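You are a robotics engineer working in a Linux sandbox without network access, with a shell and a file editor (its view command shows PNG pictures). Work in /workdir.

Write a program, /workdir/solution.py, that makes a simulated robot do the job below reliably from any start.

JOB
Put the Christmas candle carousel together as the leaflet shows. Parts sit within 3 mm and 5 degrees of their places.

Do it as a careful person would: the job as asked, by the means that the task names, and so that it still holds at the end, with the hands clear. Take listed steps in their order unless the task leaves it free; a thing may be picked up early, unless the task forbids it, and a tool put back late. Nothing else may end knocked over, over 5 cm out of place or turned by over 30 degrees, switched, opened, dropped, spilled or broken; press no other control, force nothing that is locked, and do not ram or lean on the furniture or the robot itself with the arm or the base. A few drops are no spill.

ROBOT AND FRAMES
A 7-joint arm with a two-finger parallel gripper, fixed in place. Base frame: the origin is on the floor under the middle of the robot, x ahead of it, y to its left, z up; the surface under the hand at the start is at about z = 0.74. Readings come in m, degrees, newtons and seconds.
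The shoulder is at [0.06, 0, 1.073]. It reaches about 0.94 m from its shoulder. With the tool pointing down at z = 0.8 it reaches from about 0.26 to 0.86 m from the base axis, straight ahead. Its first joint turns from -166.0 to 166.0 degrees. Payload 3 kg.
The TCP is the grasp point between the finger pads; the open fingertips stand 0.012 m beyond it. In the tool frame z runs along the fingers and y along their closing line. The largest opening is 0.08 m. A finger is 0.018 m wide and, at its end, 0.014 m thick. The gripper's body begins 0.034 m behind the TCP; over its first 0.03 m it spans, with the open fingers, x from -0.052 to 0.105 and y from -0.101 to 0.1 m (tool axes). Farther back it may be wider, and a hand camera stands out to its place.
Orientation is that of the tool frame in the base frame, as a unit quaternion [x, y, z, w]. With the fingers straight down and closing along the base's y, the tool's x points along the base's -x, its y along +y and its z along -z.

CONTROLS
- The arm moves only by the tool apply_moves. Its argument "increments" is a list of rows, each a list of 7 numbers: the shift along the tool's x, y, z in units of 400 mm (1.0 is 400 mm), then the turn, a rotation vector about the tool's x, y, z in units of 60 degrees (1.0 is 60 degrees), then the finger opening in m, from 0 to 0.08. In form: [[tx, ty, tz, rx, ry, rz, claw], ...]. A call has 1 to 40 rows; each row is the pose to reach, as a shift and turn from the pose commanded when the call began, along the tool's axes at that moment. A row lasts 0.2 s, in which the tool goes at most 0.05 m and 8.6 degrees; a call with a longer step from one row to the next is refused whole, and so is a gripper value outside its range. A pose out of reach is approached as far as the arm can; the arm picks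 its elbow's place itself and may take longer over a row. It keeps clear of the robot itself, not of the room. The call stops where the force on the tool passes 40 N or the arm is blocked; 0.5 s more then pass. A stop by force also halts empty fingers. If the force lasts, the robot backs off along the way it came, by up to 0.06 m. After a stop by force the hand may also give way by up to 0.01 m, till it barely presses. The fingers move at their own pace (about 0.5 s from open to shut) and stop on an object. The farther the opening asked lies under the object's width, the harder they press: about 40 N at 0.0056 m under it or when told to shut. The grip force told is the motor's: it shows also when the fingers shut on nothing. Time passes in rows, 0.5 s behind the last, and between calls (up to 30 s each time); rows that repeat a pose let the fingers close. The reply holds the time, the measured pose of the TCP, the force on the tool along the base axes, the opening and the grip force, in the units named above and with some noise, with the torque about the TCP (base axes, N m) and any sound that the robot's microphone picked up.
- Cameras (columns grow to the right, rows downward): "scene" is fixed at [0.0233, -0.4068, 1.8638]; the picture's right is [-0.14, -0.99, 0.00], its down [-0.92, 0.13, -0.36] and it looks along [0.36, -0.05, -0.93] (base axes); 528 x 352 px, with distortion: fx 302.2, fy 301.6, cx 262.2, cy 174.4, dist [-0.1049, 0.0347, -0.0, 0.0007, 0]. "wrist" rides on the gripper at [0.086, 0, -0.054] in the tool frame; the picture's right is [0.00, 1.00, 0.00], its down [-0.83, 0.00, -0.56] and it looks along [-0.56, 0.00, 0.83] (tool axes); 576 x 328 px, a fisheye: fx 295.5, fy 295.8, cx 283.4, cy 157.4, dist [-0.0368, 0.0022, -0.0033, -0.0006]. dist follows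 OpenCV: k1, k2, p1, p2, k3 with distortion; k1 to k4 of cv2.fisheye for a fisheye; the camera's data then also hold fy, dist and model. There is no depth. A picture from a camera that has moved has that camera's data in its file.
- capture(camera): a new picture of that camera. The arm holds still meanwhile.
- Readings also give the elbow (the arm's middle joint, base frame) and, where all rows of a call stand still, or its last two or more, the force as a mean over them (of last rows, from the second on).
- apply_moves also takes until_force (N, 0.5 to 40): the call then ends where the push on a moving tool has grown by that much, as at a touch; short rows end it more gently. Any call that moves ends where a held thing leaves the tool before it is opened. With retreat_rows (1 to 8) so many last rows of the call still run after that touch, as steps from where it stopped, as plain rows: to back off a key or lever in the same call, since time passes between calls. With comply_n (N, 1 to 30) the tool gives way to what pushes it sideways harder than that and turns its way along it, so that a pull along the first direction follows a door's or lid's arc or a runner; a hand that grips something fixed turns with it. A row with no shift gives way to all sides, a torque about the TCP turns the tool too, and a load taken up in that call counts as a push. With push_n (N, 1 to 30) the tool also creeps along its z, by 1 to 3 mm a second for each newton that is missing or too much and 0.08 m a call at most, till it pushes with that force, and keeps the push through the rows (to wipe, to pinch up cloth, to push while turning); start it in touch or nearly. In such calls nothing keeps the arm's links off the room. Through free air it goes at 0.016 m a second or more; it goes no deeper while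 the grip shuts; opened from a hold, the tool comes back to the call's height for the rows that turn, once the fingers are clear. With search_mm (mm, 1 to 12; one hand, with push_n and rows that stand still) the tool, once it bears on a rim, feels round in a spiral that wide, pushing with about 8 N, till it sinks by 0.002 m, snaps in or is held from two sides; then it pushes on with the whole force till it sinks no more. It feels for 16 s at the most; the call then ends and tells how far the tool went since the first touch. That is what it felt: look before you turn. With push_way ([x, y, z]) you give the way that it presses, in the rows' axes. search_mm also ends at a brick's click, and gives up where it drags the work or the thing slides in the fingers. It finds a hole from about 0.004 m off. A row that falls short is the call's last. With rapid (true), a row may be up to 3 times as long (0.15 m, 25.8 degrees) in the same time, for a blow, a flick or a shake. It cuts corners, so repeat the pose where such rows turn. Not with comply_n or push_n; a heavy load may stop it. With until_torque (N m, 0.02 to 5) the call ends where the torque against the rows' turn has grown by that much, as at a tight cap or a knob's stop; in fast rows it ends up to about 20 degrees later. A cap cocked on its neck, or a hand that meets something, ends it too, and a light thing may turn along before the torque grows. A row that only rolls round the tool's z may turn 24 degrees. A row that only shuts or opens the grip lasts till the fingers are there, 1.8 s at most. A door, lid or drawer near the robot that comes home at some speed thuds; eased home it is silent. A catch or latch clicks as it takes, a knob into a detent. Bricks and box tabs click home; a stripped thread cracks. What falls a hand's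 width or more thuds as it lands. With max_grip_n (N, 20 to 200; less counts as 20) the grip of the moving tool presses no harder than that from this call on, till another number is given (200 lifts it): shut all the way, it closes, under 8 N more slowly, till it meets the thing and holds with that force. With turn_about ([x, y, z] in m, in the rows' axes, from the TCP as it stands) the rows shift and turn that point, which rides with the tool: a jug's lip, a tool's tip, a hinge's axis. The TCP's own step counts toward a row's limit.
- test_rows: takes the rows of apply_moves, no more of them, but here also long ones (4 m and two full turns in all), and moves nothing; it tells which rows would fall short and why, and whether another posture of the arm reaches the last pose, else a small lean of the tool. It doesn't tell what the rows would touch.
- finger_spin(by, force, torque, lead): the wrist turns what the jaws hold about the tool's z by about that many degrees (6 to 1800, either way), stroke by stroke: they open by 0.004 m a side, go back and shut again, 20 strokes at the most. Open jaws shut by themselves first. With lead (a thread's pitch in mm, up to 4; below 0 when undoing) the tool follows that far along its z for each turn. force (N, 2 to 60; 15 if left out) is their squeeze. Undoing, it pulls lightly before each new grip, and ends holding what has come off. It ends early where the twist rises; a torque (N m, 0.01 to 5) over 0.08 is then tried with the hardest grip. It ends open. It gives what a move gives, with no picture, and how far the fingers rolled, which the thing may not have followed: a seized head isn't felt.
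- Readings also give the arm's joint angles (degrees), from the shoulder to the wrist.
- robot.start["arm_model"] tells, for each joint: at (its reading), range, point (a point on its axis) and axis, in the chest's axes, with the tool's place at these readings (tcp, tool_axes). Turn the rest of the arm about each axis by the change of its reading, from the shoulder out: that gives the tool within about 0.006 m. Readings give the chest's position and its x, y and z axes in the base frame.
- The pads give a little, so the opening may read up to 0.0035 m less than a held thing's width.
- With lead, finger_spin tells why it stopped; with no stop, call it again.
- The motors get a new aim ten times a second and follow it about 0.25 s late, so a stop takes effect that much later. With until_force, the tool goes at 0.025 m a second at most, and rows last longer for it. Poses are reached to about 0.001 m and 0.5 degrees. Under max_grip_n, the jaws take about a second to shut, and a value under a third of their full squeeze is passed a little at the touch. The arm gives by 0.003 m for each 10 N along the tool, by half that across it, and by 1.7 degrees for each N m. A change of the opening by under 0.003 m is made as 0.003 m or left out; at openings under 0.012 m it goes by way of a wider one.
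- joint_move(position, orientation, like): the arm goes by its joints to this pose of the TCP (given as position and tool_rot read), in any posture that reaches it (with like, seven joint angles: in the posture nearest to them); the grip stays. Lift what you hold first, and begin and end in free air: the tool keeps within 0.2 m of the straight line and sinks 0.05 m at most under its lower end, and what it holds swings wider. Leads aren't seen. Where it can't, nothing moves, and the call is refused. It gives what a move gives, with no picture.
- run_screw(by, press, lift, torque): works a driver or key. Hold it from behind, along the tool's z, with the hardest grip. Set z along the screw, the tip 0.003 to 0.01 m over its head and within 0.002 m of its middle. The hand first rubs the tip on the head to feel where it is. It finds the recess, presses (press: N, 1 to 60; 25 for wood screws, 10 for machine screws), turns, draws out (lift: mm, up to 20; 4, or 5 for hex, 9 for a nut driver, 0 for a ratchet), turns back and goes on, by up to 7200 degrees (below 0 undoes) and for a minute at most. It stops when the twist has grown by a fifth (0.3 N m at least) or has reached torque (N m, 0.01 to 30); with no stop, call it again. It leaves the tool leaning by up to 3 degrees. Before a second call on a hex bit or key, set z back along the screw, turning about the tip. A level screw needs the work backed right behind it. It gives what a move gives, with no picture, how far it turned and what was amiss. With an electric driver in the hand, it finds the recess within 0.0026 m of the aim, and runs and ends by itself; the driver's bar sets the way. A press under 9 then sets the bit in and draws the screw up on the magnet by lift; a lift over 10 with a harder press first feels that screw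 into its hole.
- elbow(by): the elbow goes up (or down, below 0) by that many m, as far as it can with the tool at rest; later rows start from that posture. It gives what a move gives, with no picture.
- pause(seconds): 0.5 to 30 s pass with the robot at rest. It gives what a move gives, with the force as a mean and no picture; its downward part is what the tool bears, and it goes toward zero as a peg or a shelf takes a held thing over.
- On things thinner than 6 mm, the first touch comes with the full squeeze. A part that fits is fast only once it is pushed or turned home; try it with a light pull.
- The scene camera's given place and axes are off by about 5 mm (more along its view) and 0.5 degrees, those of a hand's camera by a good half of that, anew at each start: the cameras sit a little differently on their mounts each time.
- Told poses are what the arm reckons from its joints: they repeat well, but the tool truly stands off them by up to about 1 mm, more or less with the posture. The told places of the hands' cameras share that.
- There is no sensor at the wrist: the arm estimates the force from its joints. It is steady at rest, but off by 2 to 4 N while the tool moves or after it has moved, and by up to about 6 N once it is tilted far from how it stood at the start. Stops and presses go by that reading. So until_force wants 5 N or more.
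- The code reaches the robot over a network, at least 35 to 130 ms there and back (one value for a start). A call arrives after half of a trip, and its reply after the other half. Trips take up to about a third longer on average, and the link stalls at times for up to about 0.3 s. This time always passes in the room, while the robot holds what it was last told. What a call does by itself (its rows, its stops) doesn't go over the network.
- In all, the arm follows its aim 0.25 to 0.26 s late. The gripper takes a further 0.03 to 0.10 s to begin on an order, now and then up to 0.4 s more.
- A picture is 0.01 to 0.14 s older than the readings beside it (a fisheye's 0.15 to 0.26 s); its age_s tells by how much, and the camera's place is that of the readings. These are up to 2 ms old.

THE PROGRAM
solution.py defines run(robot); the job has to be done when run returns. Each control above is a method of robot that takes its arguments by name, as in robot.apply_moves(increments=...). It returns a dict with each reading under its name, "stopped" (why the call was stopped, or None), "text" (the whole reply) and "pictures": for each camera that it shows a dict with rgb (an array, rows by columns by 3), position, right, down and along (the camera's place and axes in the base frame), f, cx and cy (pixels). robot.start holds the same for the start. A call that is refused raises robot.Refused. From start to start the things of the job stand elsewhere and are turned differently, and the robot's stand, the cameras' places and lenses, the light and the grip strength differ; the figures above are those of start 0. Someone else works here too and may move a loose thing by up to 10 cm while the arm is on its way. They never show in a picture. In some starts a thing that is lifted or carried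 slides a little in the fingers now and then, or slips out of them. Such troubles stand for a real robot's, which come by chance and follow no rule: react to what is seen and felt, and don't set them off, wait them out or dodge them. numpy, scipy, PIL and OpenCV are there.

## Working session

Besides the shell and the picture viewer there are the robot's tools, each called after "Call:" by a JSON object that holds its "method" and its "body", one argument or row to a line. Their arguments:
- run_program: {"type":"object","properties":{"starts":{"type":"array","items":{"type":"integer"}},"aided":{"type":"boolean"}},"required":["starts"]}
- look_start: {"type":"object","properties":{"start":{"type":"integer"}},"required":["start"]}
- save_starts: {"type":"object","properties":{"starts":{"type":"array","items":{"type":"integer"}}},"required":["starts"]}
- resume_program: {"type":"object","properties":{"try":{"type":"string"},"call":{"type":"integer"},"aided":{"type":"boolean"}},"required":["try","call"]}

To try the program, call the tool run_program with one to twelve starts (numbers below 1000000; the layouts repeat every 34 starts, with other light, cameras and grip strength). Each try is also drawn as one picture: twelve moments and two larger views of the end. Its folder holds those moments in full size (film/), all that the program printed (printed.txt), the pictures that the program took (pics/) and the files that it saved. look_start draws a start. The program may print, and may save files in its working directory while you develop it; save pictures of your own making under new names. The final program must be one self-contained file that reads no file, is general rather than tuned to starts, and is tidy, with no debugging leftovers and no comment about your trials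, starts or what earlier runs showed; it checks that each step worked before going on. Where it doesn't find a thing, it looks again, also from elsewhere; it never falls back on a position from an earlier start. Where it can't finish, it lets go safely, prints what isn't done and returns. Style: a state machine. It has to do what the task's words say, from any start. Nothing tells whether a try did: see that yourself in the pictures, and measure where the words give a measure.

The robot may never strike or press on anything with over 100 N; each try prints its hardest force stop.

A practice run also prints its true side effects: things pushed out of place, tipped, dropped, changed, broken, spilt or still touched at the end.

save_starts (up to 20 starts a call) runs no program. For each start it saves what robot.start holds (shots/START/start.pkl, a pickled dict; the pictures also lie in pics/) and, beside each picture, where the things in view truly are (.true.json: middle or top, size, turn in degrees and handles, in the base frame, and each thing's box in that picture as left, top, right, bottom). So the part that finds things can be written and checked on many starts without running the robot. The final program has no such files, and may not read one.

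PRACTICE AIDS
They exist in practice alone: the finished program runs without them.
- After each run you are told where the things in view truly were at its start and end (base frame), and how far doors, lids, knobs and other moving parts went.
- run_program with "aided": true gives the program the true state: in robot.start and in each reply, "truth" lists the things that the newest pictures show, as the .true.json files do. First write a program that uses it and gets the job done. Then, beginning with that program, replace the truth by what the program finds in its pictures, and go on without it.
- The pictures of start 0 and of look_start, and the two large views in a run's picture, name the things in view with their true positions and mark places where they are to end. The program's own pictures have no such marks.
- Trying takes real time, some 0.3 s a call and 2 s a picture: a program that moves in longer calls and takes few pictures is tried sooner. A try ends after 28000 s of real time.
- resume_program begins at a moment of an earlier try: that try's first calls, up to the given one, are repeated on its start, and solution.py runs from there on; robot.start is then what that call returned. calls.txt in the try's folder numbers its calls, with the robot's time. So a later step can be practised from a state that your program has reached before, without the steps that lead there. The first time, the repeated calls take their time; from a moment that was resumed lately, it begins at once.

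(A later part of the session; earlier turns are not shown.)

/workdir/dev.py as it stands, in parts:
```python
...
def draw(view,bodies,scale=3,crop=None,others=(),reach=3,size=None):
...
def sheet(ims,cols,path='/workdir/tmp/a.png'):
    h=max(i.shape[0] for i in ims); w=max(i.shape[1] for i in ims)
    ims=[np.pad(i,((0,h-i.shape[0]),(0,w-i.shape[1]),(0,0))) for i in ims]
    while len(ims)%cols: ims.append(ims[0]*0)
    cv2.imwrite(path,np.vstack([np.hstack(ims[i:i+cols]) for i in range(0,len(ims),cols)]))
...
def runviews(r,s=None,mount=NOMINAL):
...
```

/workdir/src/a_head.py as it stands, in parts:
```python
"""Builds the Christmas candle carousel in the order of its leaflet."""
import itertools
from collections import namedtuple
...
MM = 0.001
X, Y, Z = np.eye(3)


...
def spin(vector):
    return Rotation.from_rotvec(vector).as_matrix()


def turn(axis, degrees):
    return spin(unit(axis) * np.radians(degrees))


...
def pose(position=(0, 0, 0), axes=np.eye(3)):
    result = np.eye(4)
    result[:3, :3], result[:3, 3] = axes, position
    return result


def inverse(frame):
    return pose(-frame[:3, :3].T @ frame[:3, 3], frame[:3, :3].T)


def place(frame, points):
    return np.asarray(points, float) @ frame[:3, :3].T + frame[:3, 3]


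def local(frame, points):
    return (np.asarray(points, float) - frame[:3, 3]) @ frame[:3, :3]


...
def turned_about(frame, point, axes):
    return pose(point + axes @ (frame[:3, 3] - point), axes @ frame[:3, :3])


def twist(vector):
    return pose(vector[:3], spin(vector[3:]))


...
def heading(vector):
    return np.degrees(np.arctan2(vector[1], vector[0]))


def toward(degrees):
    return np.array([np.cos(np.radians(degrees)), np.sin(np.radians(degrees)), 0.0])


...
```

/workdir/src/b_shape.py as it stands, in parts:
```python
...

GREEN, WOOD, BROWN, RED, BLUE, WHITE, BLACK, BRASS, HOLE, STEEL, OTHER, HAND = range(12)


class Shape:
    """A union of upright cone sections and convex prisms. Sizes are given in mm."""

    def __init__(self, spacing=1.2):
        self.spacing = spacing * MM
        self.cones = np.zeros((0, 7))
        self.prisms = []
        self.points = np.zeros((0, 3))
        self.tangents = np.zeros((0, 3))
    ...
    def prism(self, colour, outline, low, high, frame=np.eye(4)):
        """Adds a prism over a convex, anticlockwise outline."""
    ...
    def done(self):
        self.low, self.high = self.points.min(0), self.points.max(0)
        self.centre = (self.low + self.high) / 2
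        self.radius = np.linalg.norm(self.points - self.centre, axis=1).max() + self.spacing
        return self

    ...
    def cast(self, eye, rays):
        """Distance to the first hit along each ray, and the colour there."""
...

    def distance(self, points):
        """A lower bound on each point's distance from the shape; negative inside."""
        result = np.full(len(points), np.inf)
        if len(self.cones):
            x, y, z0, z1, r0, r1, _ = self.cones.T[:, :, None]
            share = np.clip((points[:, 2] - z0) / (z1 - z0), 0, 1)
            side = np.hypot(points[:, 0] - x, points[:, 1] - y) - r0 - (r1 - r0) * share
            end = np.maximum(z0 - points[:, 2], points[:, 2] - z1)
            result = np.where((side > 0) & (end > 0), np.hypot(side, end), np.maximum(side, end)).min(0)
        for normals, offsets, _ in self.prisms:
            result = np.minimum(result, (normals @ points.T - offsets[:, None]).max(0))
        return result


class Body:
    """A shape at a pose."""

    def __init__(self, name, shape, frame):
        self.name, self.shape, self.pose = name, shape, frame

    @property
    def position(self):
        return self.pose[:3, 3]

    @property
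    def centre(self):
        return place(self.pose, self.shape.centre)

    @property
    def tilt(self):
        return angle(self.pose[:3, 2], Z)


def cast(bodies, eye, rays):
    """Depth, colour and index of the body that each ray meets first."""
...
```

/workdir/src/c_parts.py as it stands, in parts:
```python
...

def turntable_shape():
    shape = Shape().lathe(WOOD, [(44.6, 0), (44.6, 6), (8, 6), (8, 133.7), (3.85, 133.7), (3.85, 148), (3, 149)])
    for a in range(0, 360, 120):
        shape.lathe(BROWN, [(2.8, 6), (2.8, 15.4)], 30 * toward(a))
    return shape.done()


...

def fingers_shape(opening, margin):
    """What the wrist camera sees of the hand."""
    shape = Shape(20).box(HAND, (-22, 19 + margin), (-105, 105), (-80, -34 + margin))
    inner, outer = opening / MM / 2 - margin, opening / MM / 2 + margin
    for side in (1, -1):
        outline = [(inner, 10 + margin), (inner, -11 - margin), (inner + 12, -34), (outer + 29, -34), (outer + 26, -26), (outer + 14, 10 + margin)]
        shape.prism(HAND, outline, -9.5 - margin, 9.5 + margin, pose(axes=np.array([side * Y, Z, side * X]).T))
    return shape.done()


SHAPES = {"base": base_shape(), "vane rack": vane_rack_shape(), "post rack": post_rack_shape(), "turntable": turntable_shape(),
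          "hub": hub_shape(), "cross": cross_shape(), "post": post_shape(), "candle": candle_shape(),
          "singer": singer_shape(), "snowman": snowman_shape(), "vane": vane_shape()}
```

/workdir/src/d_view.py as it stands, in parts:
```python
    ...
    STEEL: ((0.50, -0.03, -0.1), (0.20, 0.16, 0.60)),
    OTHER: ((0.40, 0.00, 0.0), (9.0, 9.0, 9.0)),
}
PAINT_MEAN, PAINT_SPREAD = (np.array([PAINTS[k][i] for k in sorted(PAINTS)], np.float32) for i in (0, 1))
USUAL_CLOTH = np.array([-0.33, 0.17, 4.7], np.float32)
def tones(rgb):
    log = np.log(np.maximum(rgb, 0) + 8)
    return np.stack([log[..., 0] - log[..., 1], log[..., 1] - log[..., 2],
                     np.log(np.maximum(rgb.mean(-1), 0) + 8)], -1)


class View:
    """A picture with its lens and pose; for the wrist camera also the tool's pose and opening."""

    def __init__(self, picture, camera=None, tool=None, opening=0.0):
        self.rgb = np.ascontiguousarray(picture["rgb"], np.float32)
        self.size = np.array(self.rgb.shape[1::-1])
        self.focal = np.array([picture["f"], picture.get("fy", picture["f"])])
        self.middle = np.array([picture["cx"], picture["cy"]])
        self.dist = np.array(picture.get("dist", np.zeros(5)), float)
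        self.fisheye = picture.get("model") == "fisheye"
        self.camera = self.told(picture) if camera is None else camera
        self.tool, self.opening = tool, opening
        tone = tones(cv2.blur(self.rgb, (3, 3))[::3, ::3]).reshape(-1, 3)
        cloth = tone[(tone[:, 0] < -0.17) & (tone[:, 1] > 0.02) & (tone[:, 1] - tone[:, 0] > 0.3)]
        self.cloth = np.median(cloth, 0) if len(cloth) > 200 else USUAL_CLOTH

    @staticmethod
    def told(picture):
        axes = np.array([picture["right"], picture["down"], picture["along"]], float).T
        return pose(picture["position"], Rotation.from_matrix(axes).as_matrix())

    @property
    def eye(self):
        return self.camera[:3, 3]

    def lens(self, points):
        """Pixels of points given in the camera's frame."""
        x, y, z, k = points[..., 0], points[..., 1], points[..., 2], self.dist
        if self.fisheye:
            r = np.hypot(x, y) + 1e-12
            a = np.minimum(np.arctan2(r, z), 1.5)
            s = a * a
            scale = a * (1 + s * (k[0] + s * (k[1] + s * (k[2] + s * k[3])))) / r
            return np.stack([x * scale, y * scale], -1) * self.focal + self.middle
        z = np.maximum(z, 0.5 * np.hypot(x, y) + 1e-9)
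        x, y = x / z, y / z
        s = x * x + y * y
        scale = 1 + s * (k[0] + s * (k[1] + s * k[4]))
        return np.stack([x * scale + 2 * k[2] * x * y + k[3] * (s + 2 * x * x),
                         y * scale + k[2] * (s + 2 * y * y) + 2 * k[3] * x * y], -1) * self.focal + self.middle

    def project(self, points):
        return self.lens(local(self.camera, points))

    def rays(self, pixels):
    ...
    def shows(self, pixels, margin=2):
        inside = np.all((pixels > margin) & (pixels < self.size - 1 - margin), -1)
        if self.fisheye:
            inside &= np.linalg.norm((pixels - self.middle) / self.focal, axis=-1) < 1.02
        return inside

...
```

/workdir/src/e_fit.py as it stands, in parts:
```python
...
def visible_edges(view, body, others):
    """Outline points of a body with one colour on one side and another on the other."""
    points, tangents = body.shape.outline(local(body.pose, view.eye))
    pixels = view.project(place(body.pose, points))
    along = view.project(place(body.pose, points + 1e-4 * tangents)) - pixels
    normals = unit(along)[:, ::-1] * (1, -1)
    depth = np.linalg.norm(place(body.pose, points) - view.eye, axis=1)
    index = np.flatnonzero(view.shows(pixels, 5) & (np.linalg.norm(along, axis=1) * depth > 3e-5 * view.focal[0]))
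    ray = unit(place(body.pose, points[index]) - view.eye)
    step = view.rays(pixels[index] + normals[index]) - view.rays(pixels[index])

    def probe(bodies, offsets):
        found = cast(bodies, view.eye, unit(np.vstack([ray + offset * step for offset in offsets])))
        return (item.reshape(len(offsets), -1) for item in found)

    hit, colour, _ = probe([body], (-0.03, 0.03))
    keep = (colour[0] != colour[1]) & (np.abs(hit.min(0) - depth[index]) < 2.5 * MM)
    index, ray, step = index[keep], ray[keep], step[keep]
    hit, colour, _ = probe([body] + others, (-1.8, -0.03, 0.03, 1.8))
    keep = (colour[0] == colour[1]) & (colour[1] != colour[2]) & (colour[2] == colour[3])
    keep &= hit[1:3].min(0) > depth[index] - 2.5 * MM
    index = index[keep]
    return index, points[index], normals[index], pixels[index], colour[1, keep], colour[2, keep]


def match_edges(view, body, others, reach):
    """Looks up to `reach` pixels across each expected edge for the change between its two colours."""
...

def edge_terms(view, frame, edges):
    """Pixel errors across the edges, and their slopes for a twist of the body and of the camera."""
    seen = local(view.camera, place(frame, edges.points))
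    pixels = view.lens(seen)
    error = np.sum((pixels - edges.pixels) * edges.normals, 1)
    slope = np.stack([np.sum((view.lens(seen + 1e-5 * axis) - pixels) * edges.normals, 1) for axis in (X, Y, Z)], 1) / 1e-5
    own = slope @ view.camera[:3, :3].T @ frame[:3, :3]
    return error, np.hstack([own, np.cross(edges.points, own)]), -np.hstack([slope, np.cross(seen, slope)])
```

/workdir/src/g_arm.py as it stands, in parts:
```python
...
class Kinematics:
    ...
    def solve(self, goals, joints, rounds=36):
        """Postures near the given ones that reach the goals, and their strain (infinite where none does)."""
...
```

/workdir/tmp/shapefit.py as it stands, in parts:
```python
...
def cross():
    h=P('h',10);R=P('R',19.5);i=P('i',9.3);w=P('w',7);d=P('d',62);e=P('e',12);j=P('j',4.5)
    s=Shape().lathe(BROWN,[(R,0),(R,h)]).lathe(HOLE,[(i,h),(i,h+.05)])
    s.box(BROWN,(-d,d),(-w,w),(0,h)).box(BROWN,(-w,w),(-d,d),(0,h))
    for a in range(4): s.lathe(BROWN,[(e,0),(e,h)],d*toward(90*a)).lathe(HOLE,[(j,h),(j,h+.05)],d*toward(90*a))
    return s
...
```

View /workdir/tmp/a.png

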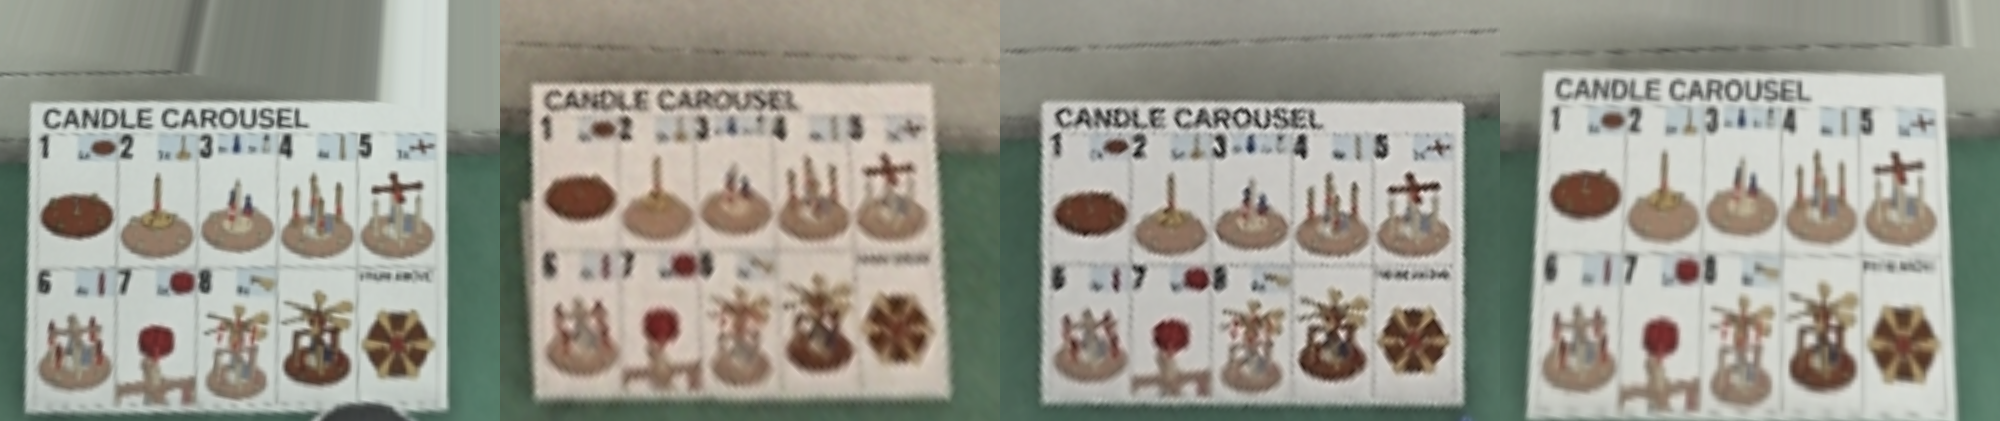

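```bash
cd /workdir && python3 - <<'E'
import re
def sub(f,a,b):
    s=open(f).read(); assert a in s,(f,a); open(f,'w').write(s.replace(a,b,1))
s=open('src/b_shape.py').read()
i=s.index('    def distance(self'); j=s.index('class Body')
s=s[:i]+'''    def distance(self, points):
        """A lower bound on each point's distance from the shape (negative inside), and the nearest colour."""
        x, y, z0, z1, r0, r1, colour = self.cones.T[:, :, None]
        share = np.clip((points[:, 2] - z0) / (z1 - z0), 0, 1)
        side = np.hypot(points[:, 0] - x, points[:, 1] - y) - r0 - (r1 - r0) * share
        end = np.maximum(z0 - points[:, 2], points[:, 2] - z1)
        gaps, colours = list(np.where((side > 0) & (end > 0), np.hypot(side, end), np.maximum(side, end))), list(colour[:, 0])
        for normals, offsets, colour in self.prisms:
            gaps.append((normals @ points.T - offsets[:, None]).max(0))
            colours.append(colour)
        return np.min(gaps, 0), np.array(colours, int)[np.argmin(gaps, 0)]


'''+s[j:]
open('src/b_shape.py','w').write(s)
sub('src/b_shape.py','''    """A shape at a pose."""

    def __init__(self, name, shape, frame):
        self.name, self.shape, self.pose = name, shape, frame
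''','''    """A shape at a pose. It may be off by `slack`: mm along and degrees about the axes of `anchor`."""

    def __init__(self, name, shape, frame, slack=FIRM):
        self.name, self.shape = name, shape
        self.expect(frame, slack)

    def expect(self, frame, slack, anchor=None):
        self.pose, self.slack = frame, slack
        self.anchor = inverse(frame) @ (pose(self.centre) if anchor is None else anchor)
''')
sub('src/b_shape.py','class Shape:','''FIRM = (1e-4,) * 6


class Shape:''')
sub('src/b_shape.py','range(12)\n\n\nFIRM','range(12)\nFIRM')
sub('src/c_parts.py','def fingers_shape','''def leaflet_shape():
    return Shape(6).prism(WHITE, [(0, 0), (300, 0), (150, 260)], -211, 211, pose(axes=turn(X, 90))).done()


def fingers_shape''')
sub('src/c_parts.py','SHAPES = {','SHAPES = {"leaflet": leaflet_shape(), ')
sub('src/d_view.py','''        self.cloth = np.median(cloth, 0) if len(cloth) > 200 else USUAL_CLOTH
''','''        self.cloth = np.median(cloth, 0) if len(cloth) > 200 else USUAL_CLOTH
        self.hand = [] if tool is None else [Body("hand", fingers_shape(opening, margin), tool)]

    @functools.cached_property
    def labels(self):
        """The colour class of each pixel; HAND where nothing of the room shows."""
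        tone = tones(cv2.GaussianBlur(self.rgb, (3, 3), 0.6)) - self.cloth
        costs = [np.sum(((tone - mean) / spread) ** 2, -1) + 2 * np.log(spread).sum() for mean, spread in zip(PAINT_MEAN, PAINT_SPREAD)]
        labels = np.argmin(costs, 0).astype(np.uint8)
        pixels = pixel_grid((0, 0), self.size, 4) + 1.5
        hidden = ~self.shows(pixels, 1) | (cast(self.hand, self.eye, self.rays(pixels))[2] >= 0)
        hidden = hidden.reshape(-1, (self.size[0] + 3) // 4).repeat(4, 0).repeat(4, 1)
        labels[hidden[:self.size[1], :self.size[0]]] = HAND
        labels[[0, -1]] = labels[:, [0, -1]] = HAND
        return labels

    def cells(self, pixels):
        """Rows and columns of pixels; those outside the picture fall on its rim."""
        cells = np.clip(pixels + 0.5, 0, self.size - 1).astype(int)
        return cells[..., 1], cells[..., 0]

    def cover(self, body, others=(), most=1500):
        """Pixels where the body should show, and its colours there."""
        corners = self.project(place(body.pose, body.shape.points[::7]))
        low, high = np.clip([corners.min(0) - 1, corners.max(0) + 2], 0, self.size).astype(int)
        pixels = pixel_grid(low, high, 1 + int(np.sqrt(np.prod(high - low) / most)))
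        _, colour, index = cast([body, *others], self.eye, self.rays(pixels))
        return pixels[index == 0], colour[index == 0]
''')
sub('src/d_view.py','opening=0.0):','opening=0.0, margin=2.5):')
sub('src/d_view.py','class View:','''def pixel_grid(low, high, step):
    return np.stack(np.meshgrid(np.arange(low[0], high[0], step), np.arange(low[1], high[1], step)), -1).reshape(-1, 2)


class View:''')
sub('src/d_view.py','OTHER: ((0.40, 0.00, 0.0), (9.0, 9.0, 9.0)),','OTHER: ((0.40, 0.00, 0.0), (9.0, 9.0, 9.0)),')
sub('src/a_head.py','import itertools','import functools\nimport itertools')
sub('src/a_head.py','X, Y, Z = np.eye(3)','X, Y, Z = np.eye(3)\nTABLE = 0.74')
sub('src/e_fit.py','''probe([body] + others, (-1.8, -0.03, 0.03, 1.8))
    keep = (colour[0] == colour[1]) & (colour[1] != colour[2]) & (colour[2] == colour[3])
''','''probe({body, *others, *view.hand}, (-1.8, -0.03, 0.03, 1.8))
    keep = (colour[0] == colour[1]) & (colour[1] != colour[2]) & (colour[2] == colour[3]) & (colour.max(0) != HAND)
''')
s=open('src/e_fit.py').read()
s=s[:s.index('def edge_terms')]+'''def edge_terms(view, body, edges):
    """Pixel errors across the edges, and their slopes for a twist of the body's anchor and of the camera."""
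    seen = local(view.camera, place(body.pose, edges.points))
    pixels = view.lens(seen)
    error = np.sum((pixels - edges.pixels) * edges.normals, 1)
    slope = np.stack([np.sum((view.lens(seen + 1e-5 * axis) - pixels) * edges.normals, 1) for axis in (X, Y, Z)], 1) / 1e-5
    own = slope @ view.camera[:3, :3].T @ (body.pose @ body.anchor)[:3, :3]
    return error, np.hstack([own, np.cross(local(body.anchor, edges.points), own), -slope, -np.cross(seen, slope)])


def views_of(body, views, count=5):
    """The nearest views that have the body in them."""
    points = place(body.pose, body.shape.points[::23])
    near = [view for view in views if view.shows(view.project(points)).mean() > 0.35]
    return sorted(near, key=lambda view: np.linalg.norm(view.eye - body.centre))[:count]


def fit(views, bodies, others, reaches, mount_slack=FIRM):
    """Moves the bodies, and the camera on its mount, till the edges meet those in the pictures. Gives the camera's move."""
    starts, cameras = [body.pose for body in bodies], [view.camera for view in views]
    stiffness = (np.array([body.slack for body in bodies] + [mount_slack]) * np.repeat([MM, np.radians(1)], 3)).ravel() ** -2
    twists = np.zeros((len(bodies) + 1, 6))
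    for reach in reaches:
        matches = [(number, view, match_edges(view, body, others, reach))
                   for number, body in enumerate(bodies) for view in views_of(body, views)]
        for scale in (0.5, 0.25, 0.15):
            normal, pull = np.diag(stiffness), stiffness * twists.ravel()
            for number, view, edges in matches:
                error, slopes = edge_terms(view, bodies[number], edges)
                weight = edges.found / (1 + (error / (scale * reach + 0.1)) ** 2) * 25 / (1 + len(error) / 80)
                block = np.r_[6 * number:6 * number + 6, -6:0]
                normal[np.ix_(block, block)] += slopes.T @ (slopes * weight[:, None])
                pull[block] += slopes.T @ (weight * error)
            twists -= np.linalg.solve(normal, pull).reshape(-1, 6)
            for body, start, vector in zip(bodies, starts, twists):
                body.pose = start @ body.anchor @ twist(vector) @ inverse(body.anchor)
            for view, camera in zip(views, cameras):
                view.camera = camera @ twist(twists[-1])
    return twist(twists[-1])


def agreement(views, body, others):
    """From 0 to 1: the share of the body's edges that the pictures show where they should be."""
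    met, expected = 0.0, 6.0
    for view in views_of(body, views):
        edges = match_edges(view, body, others, 2.5)
        error, _ = edge_terms(view, body, edges)
        met, expected = met + np.sum(edges.found * np.exp(-0.5 * error ** 2)), expected + len(error)
    return met / expected


'''
open('src/e_fit.py','w').write(s)
E
cat > src/f_find.py <<'E'
# ---------------------------------------------------------------- finding things

LEVEL, TUMBLED = (5, 5, 0.6, 0.1, 0.1, 8), (4, 4, 4, 10, 10, 8)

# Roll and pitch in degrees, and mm above the table, of the ways in which things come to rest.
RESTS = {
    "post": [(0, 0, 6), (0, 0, 0)],
    "candle": [(0, 0, 6), (0, 0, 0)],
    "vane": [(-38, 9, 0), (0, 4, 9), (88, -12, 0), (-88, -10, 0), (160, 5, 0), (-25, -5, 8)],
}


def resting(shape, roll, pitch, height):
    axes = turn(Y, pitch) @ turn(X, roll)
    return pose((0, 0, TABLE + height * MM - (shape.points @ axes[2]).min()), axes)


def spread_out(points, count):
    """Indices of some points that lie far apart, beginning with the first."""
    chosen, gaps = [0], np.full(len(points), np.inf)
    while len(chosen) < min(count, len(points)):
        gaps = np.minimum(gaps, np.linalg.norm(points - points[chosen[-1]], axis=1))
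        chosen.append(gaps.argmax())
    return chosen


@functools.cache
def probes(shape):
    """Points inside a shape with their colours, and points just outside it."""
    margin = 4 * MM + shape.radius / 40
    points = np.random.default_rng(0).uniform(shape.low - 2 * margin, shape.high + 2 * margin, (60000, 3))
    gaps, colours = shape.distance(points)
    inner = np.flatnonzero(gaps < -0.15 * margin)
    inner = inner[np.argsort(np.linalg.norm(points[inner] - points[inner].mean(0), axis=1) + 5 * gaps[inner])]
    chosen = list(inner[spread_out(points[inner], 36)])
    for colour in set(colours[inner]) - {colours[inner[0]]}:
        rare = inner[colours[inner] == colour]
        chosen += list(rare[spread_out(points[rare], 6)])
    outer = points[(gaps > margin) & (gaps < 1.4 * margin)]
    return points[chosen], colours[chosen], outer[spread_out(outer, 36)]


class Search:
    """Finds things in a set of views by the colours that the things already known leave unexplained."""

    def __init__(self, views, known):
        self.views, self.known = views, []
        self.labels = [view.labels.copy() for view in views]
        self.random = np.random.default_rng(0)
        for body in known:
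            self.explain(body)

    def explain(self, body):
        self.known.append(body)
        for view, labels in zip(self.views, self.labels):
            pixels, colours = view.cover(body, most=1e9)
            cells = view.cells(pixels)
            labels[cells] = np.where(labels[cells] == colours, OTHER, labels[cells])

    def _seen(self, poses, points):
        world = np.einsum("nij,pj->npi", poses[:, :3, :3], points) + poses[:, None, :3, 3]
        return np.array([labels[view.cells(view.project(world))] for view, labels in zip(self.views, self.labels)])

    def _inside(self, poses, points, colours):
        seen = self._seen(poses, points)
        votes = np.where((seen == colours) & (seen != OTHER), 1, np.where(seen == GREEN, -1.0, 0.2 * (seen != HAND)))
        return (votes.sum(0) / np.maximum((seen != HAND).sum(0), 1)).mean(1)

    def _score(self, shape, poses):
        points, colours, outer = probes(shape)
        seen = self._seen(poses, outer)
        clear = np.where(seen == GREEN, 1, 0.7 * ((seen != colours[0]) & (seen != HAND))).max(0).mean(1)
        return self._inside(poses, points, colours) + 0.7 * clear

    def _guesses(self, shape, rest, period, middle, radius):
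        """Poses of one rest, at all places and turns, whose inner points show the right colours."""
        points, colours, _ = probes(shape)
        span = np.linalg.norm(((shape.points - points[0]) @ rest[:3, :3].T)[:, :2], axis=1).max()
        step = 2.5 * MM + span / 35
        first = place(rest, points[0])
        spots = pixel_grid(middle[:2] - radius, middle[:2] + radius, step)
        spots = np.column_stack([spots, np.full(len(spots), first[2])])
        seen = self._seen(np.eye(4)[None], spots)[:, 0]
        spots = spots[((seen == colours[0]).sum(0) > 0) & ((seen == GREEN).sum(0) < 0.26 * (seen != HAND).sum(0))]
        count, found = 1 + int(np.radians(period) * span / (1.4 * step)), []
        for yaw in np.arange(count) * period / count:
            poses = np.tile(turned_about(rest, first, turn(Z, yaw)), (len(spots), 1, 1))
            poses[:, :3, 3] += spots - first
            for used, least in ((slice(1, 3), -0.1), (slice(3, 7), 0.05), (slice(7, 16), 0.25)):
                poses = poses[self._inside(poses, points[used], colours[used]) > least]
            found.append(poses)
        return np.concatenate(found)

    def _sharpen(self, body):
        """Climbs to the best colour score near the body's pose, then fits its edges. Gives the agreement."""
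        for scale in (1, 0.8, 0.6, 0.4):
            twists = self.random.normal(size=(150, 6)) * body.slack * np.repeat([MM, np.radians(1)], 3) * scale
            twists[:, 3:] *= min(1, 0.06 / body.shape.radius)
            moves = np.tile(np.eye(4), (len(twists), 1, 1))
            moves[:, :3, 3], moves[:, :3, :3] = twists[:, :3], spin(twists[:, 3:])
            scores = self._score(body.shape, body.pose @ body.anchor @ moves @ inverse(body.anchor))
            body.pose = body.pose @ body.anchor @ twist(twists[np.argsort(-scores)[:8]].mean(0)) @ inverse(body.anchor)
        fit(self.views, [body], self.known, (5, 3, 2))
        return agreement(self.views, body, self.known)

    def find(self, name, count, middle, radius):
        """Up to `count` things of one kind that are not known yet."""
        shape, found = SHAPES[name], []
        rests = RESTS.get(name, [(0, 0, 0)])
        guesses = [self._guesses(shape, resting(shape, *rest), 360 if any(rest[:2]) else PERIODS.get(name, 0), middle, radius) for rest in rests]
        misses = 0
        while len(found) < count and misses < 3:
            scores = [self._score(shape, poses) for poses in guesses]
            top = max((s.max() for s in scores if len(s)), default=0)
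            if top < 0.8:
                break
            guesses, scores = zip(*[(poses[s > 0.8], s[s > 0.8]) for poses, s in zip(guesses, scores)])
            centres = [poses[:, :3, :3] @ shape.centre + poses[:, :3, 3] for poses in guesses]
            spot = np.concatenate(centres)[np.concatenate(scores).argmax()]
            near = [np.linalg.norm(c - spot, axis=1) < 0.02 for c in centres]
            trials = []
            for rest, poses, s, close in sorted(zip(rests, guesses, scores, near), key=lambda item: -item[2][item[3]].max(initial=0)):
                if close.any() and s[close].max() > top - 0.3 and max(trials, default=(0,))[0] < 0.8:
                    body = Body(name, shape, poses[close][s[close].argmax()], TUMBLED if any(rest[:2]) else LEVEL)
                    trials.append((self._sharpen(body), len(trials), body))
            quality, _, body = max(trials)
            body.note = (round(float(top), 2), [round(float(t[0]), 2) for t in trials])
            guesses = [poses[~close] for poses, close in zip(guesses, near)]
            if quality > 0.45:
                found.append(body)
                self.explain(body)
            else:
                print('   miss', name, body.centre.round(3), body.note)
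                misses += 1
        return found


PERIODS = {"leaflet": 360, "base": 90, "vane rack": 360, "post rack": 360, "turntable": 120, "hub": 60, "cross": 90, "vane": 360}
COUNTS = {"post": 4, "candle": 4, "singer": 2, "vane": 6}


E
cat > tmp/t4.py <<'E'
import sys; sys.path.insert(0,'/workdir')
from dev import *
r=int(sys.argv[1])
for s in map(int,sys.argv[2:]):
    vs=runviews(r,s)[1:9]; t0=time.time(); S=Search(vs,[]); print('start',s,round(time.time()-t0,1))
    mid=np.array([.06,0,0])+0.5*toward(heading(vs[1].eye-[.06,0,0]))
    for n in SHAPES:
        t0=time.time()
        for b in S.find(n,COUNTS.get(n,1),mid,0.7): print(n,b.centre.round(3),Rotation.from_matrix(b.pose[:3,:3]).as_euler('ZYX',degrees=True).round(),b.note,round(time.time()-t0,1))
    pickle.dump([(b.name,b.pose) for b in S.known],open(f'tmp/world{r}_{s}.pkl','wb'))
pal=np.array([(60,110,60),(120,200,240),(30,70,140),(0,0,255),(255,0,0),(255,255,255),(0,0,0),(0,200,200),(100,0,100),(150,150,150),(255,0,255),(60,60,60)],'u1')
sheet([draw(v,S.known,1.5) for v in vs[4:7]]+[cv2.resize(pal[v.labels],None,fx=1.5,fy=1.5) for v in vs[4:7]],2)
E
python3 tmp/t4.py 11 2
```

```text
start 2 0.5
   miss leaflet [0.79  0.677 0.868] (1.09, [0.14])
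   miss leaflet [0.753 0.795 0.872] (1.08, [0.1])
   miss leaflet [0.741 0.642 0.873] (1.08, [0.11])
base [0.382 0.378 0.777] [-2.  0. -0.] (1.11, [0.8]) 0.6
vane rack [0.189 0.602 0.751] [45. -0.  0.] (1.21, [0.64]) 0.6
post rack [0.541 0.211 0.749] [-35.  -0.   0.] (1.17, [0.74]) 0.7
turntable [0.674 0.263 0.814] [41.  0.  0.] (1.31, [0.78]) 4.8
hub [0.385 0.618 0.752] [23.  0.  0.] (1.42, [0.95]) 0.5
cross [0.164 0.448 0.747] [13. -0. -0.] (1.03, [0.91]) 0.5
post [0.578 0.22  0.805] [-0.  0. -1.] (1.59, [0.79, 0.81]) 3.4
post [0.496 0.278 0.806] [-11.   0.  -0.] (1.56, [0.82]) 3.4
post [0.537 0.249 0.806] [-18.   0.  -1.] (1.49, [0.8]) 3.4
post [0.618 0.191 0.805] [-6.  0. -0.] (1.41, [0.81]) 3.4
candle [0.586 0.145 0.78 ] [-2.  0. -0.] (1.36, [0.78, 0.78]) 0.8
candle [0.545 0.174 0.781] [ 9.  0. -0.] (1.32, [0.83]) 0.8
candle [0.464 0.232 0.781] [-9.  0.  0.] (1.3, [0.88]) 0.8
candle [0.504 0.203 0.783] [-4.  0.  0.] (1.25, [0.9]) 0.8
singer [0.645 0.116 0.77 ] [-14.   0.  -0.] (1.37, [0.87]) 0.3
singer [0.488 0.044 0.771] [-1.  0. -0.] (1.31, [0.92]) 0.3
snowman [0.315 0.236 0.768] [2. 0. 0.] (1.29, [0.93]) 5.1
vane [0.119 0.713 0.755] [156.  -1. -22.] (1.47, [0.46, 0.27, 0.73, 0.68, 0.47]) 476.4
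vane [0.266 0.744 0.748] [-66.   8. -40.] (1.41, [0.41, 0.92]) 476.4
vane [0.311 0.533 0.763] [45.  3.  2.] (1.4, [0.87]) 476.4
vane [0.235 0.61  0.762] [45.  4.  1.] (1.38, [0.83]) 476.4
vane [0.273 0.572 0.762] [45.  3.  2.] (1.35, [0.85]) 476.4
vane [0.008 0.536 0.747] [-142.   10.  -37.] (1.34, [0.35, 0.38, 0.75, 0.82]) 476.4
```

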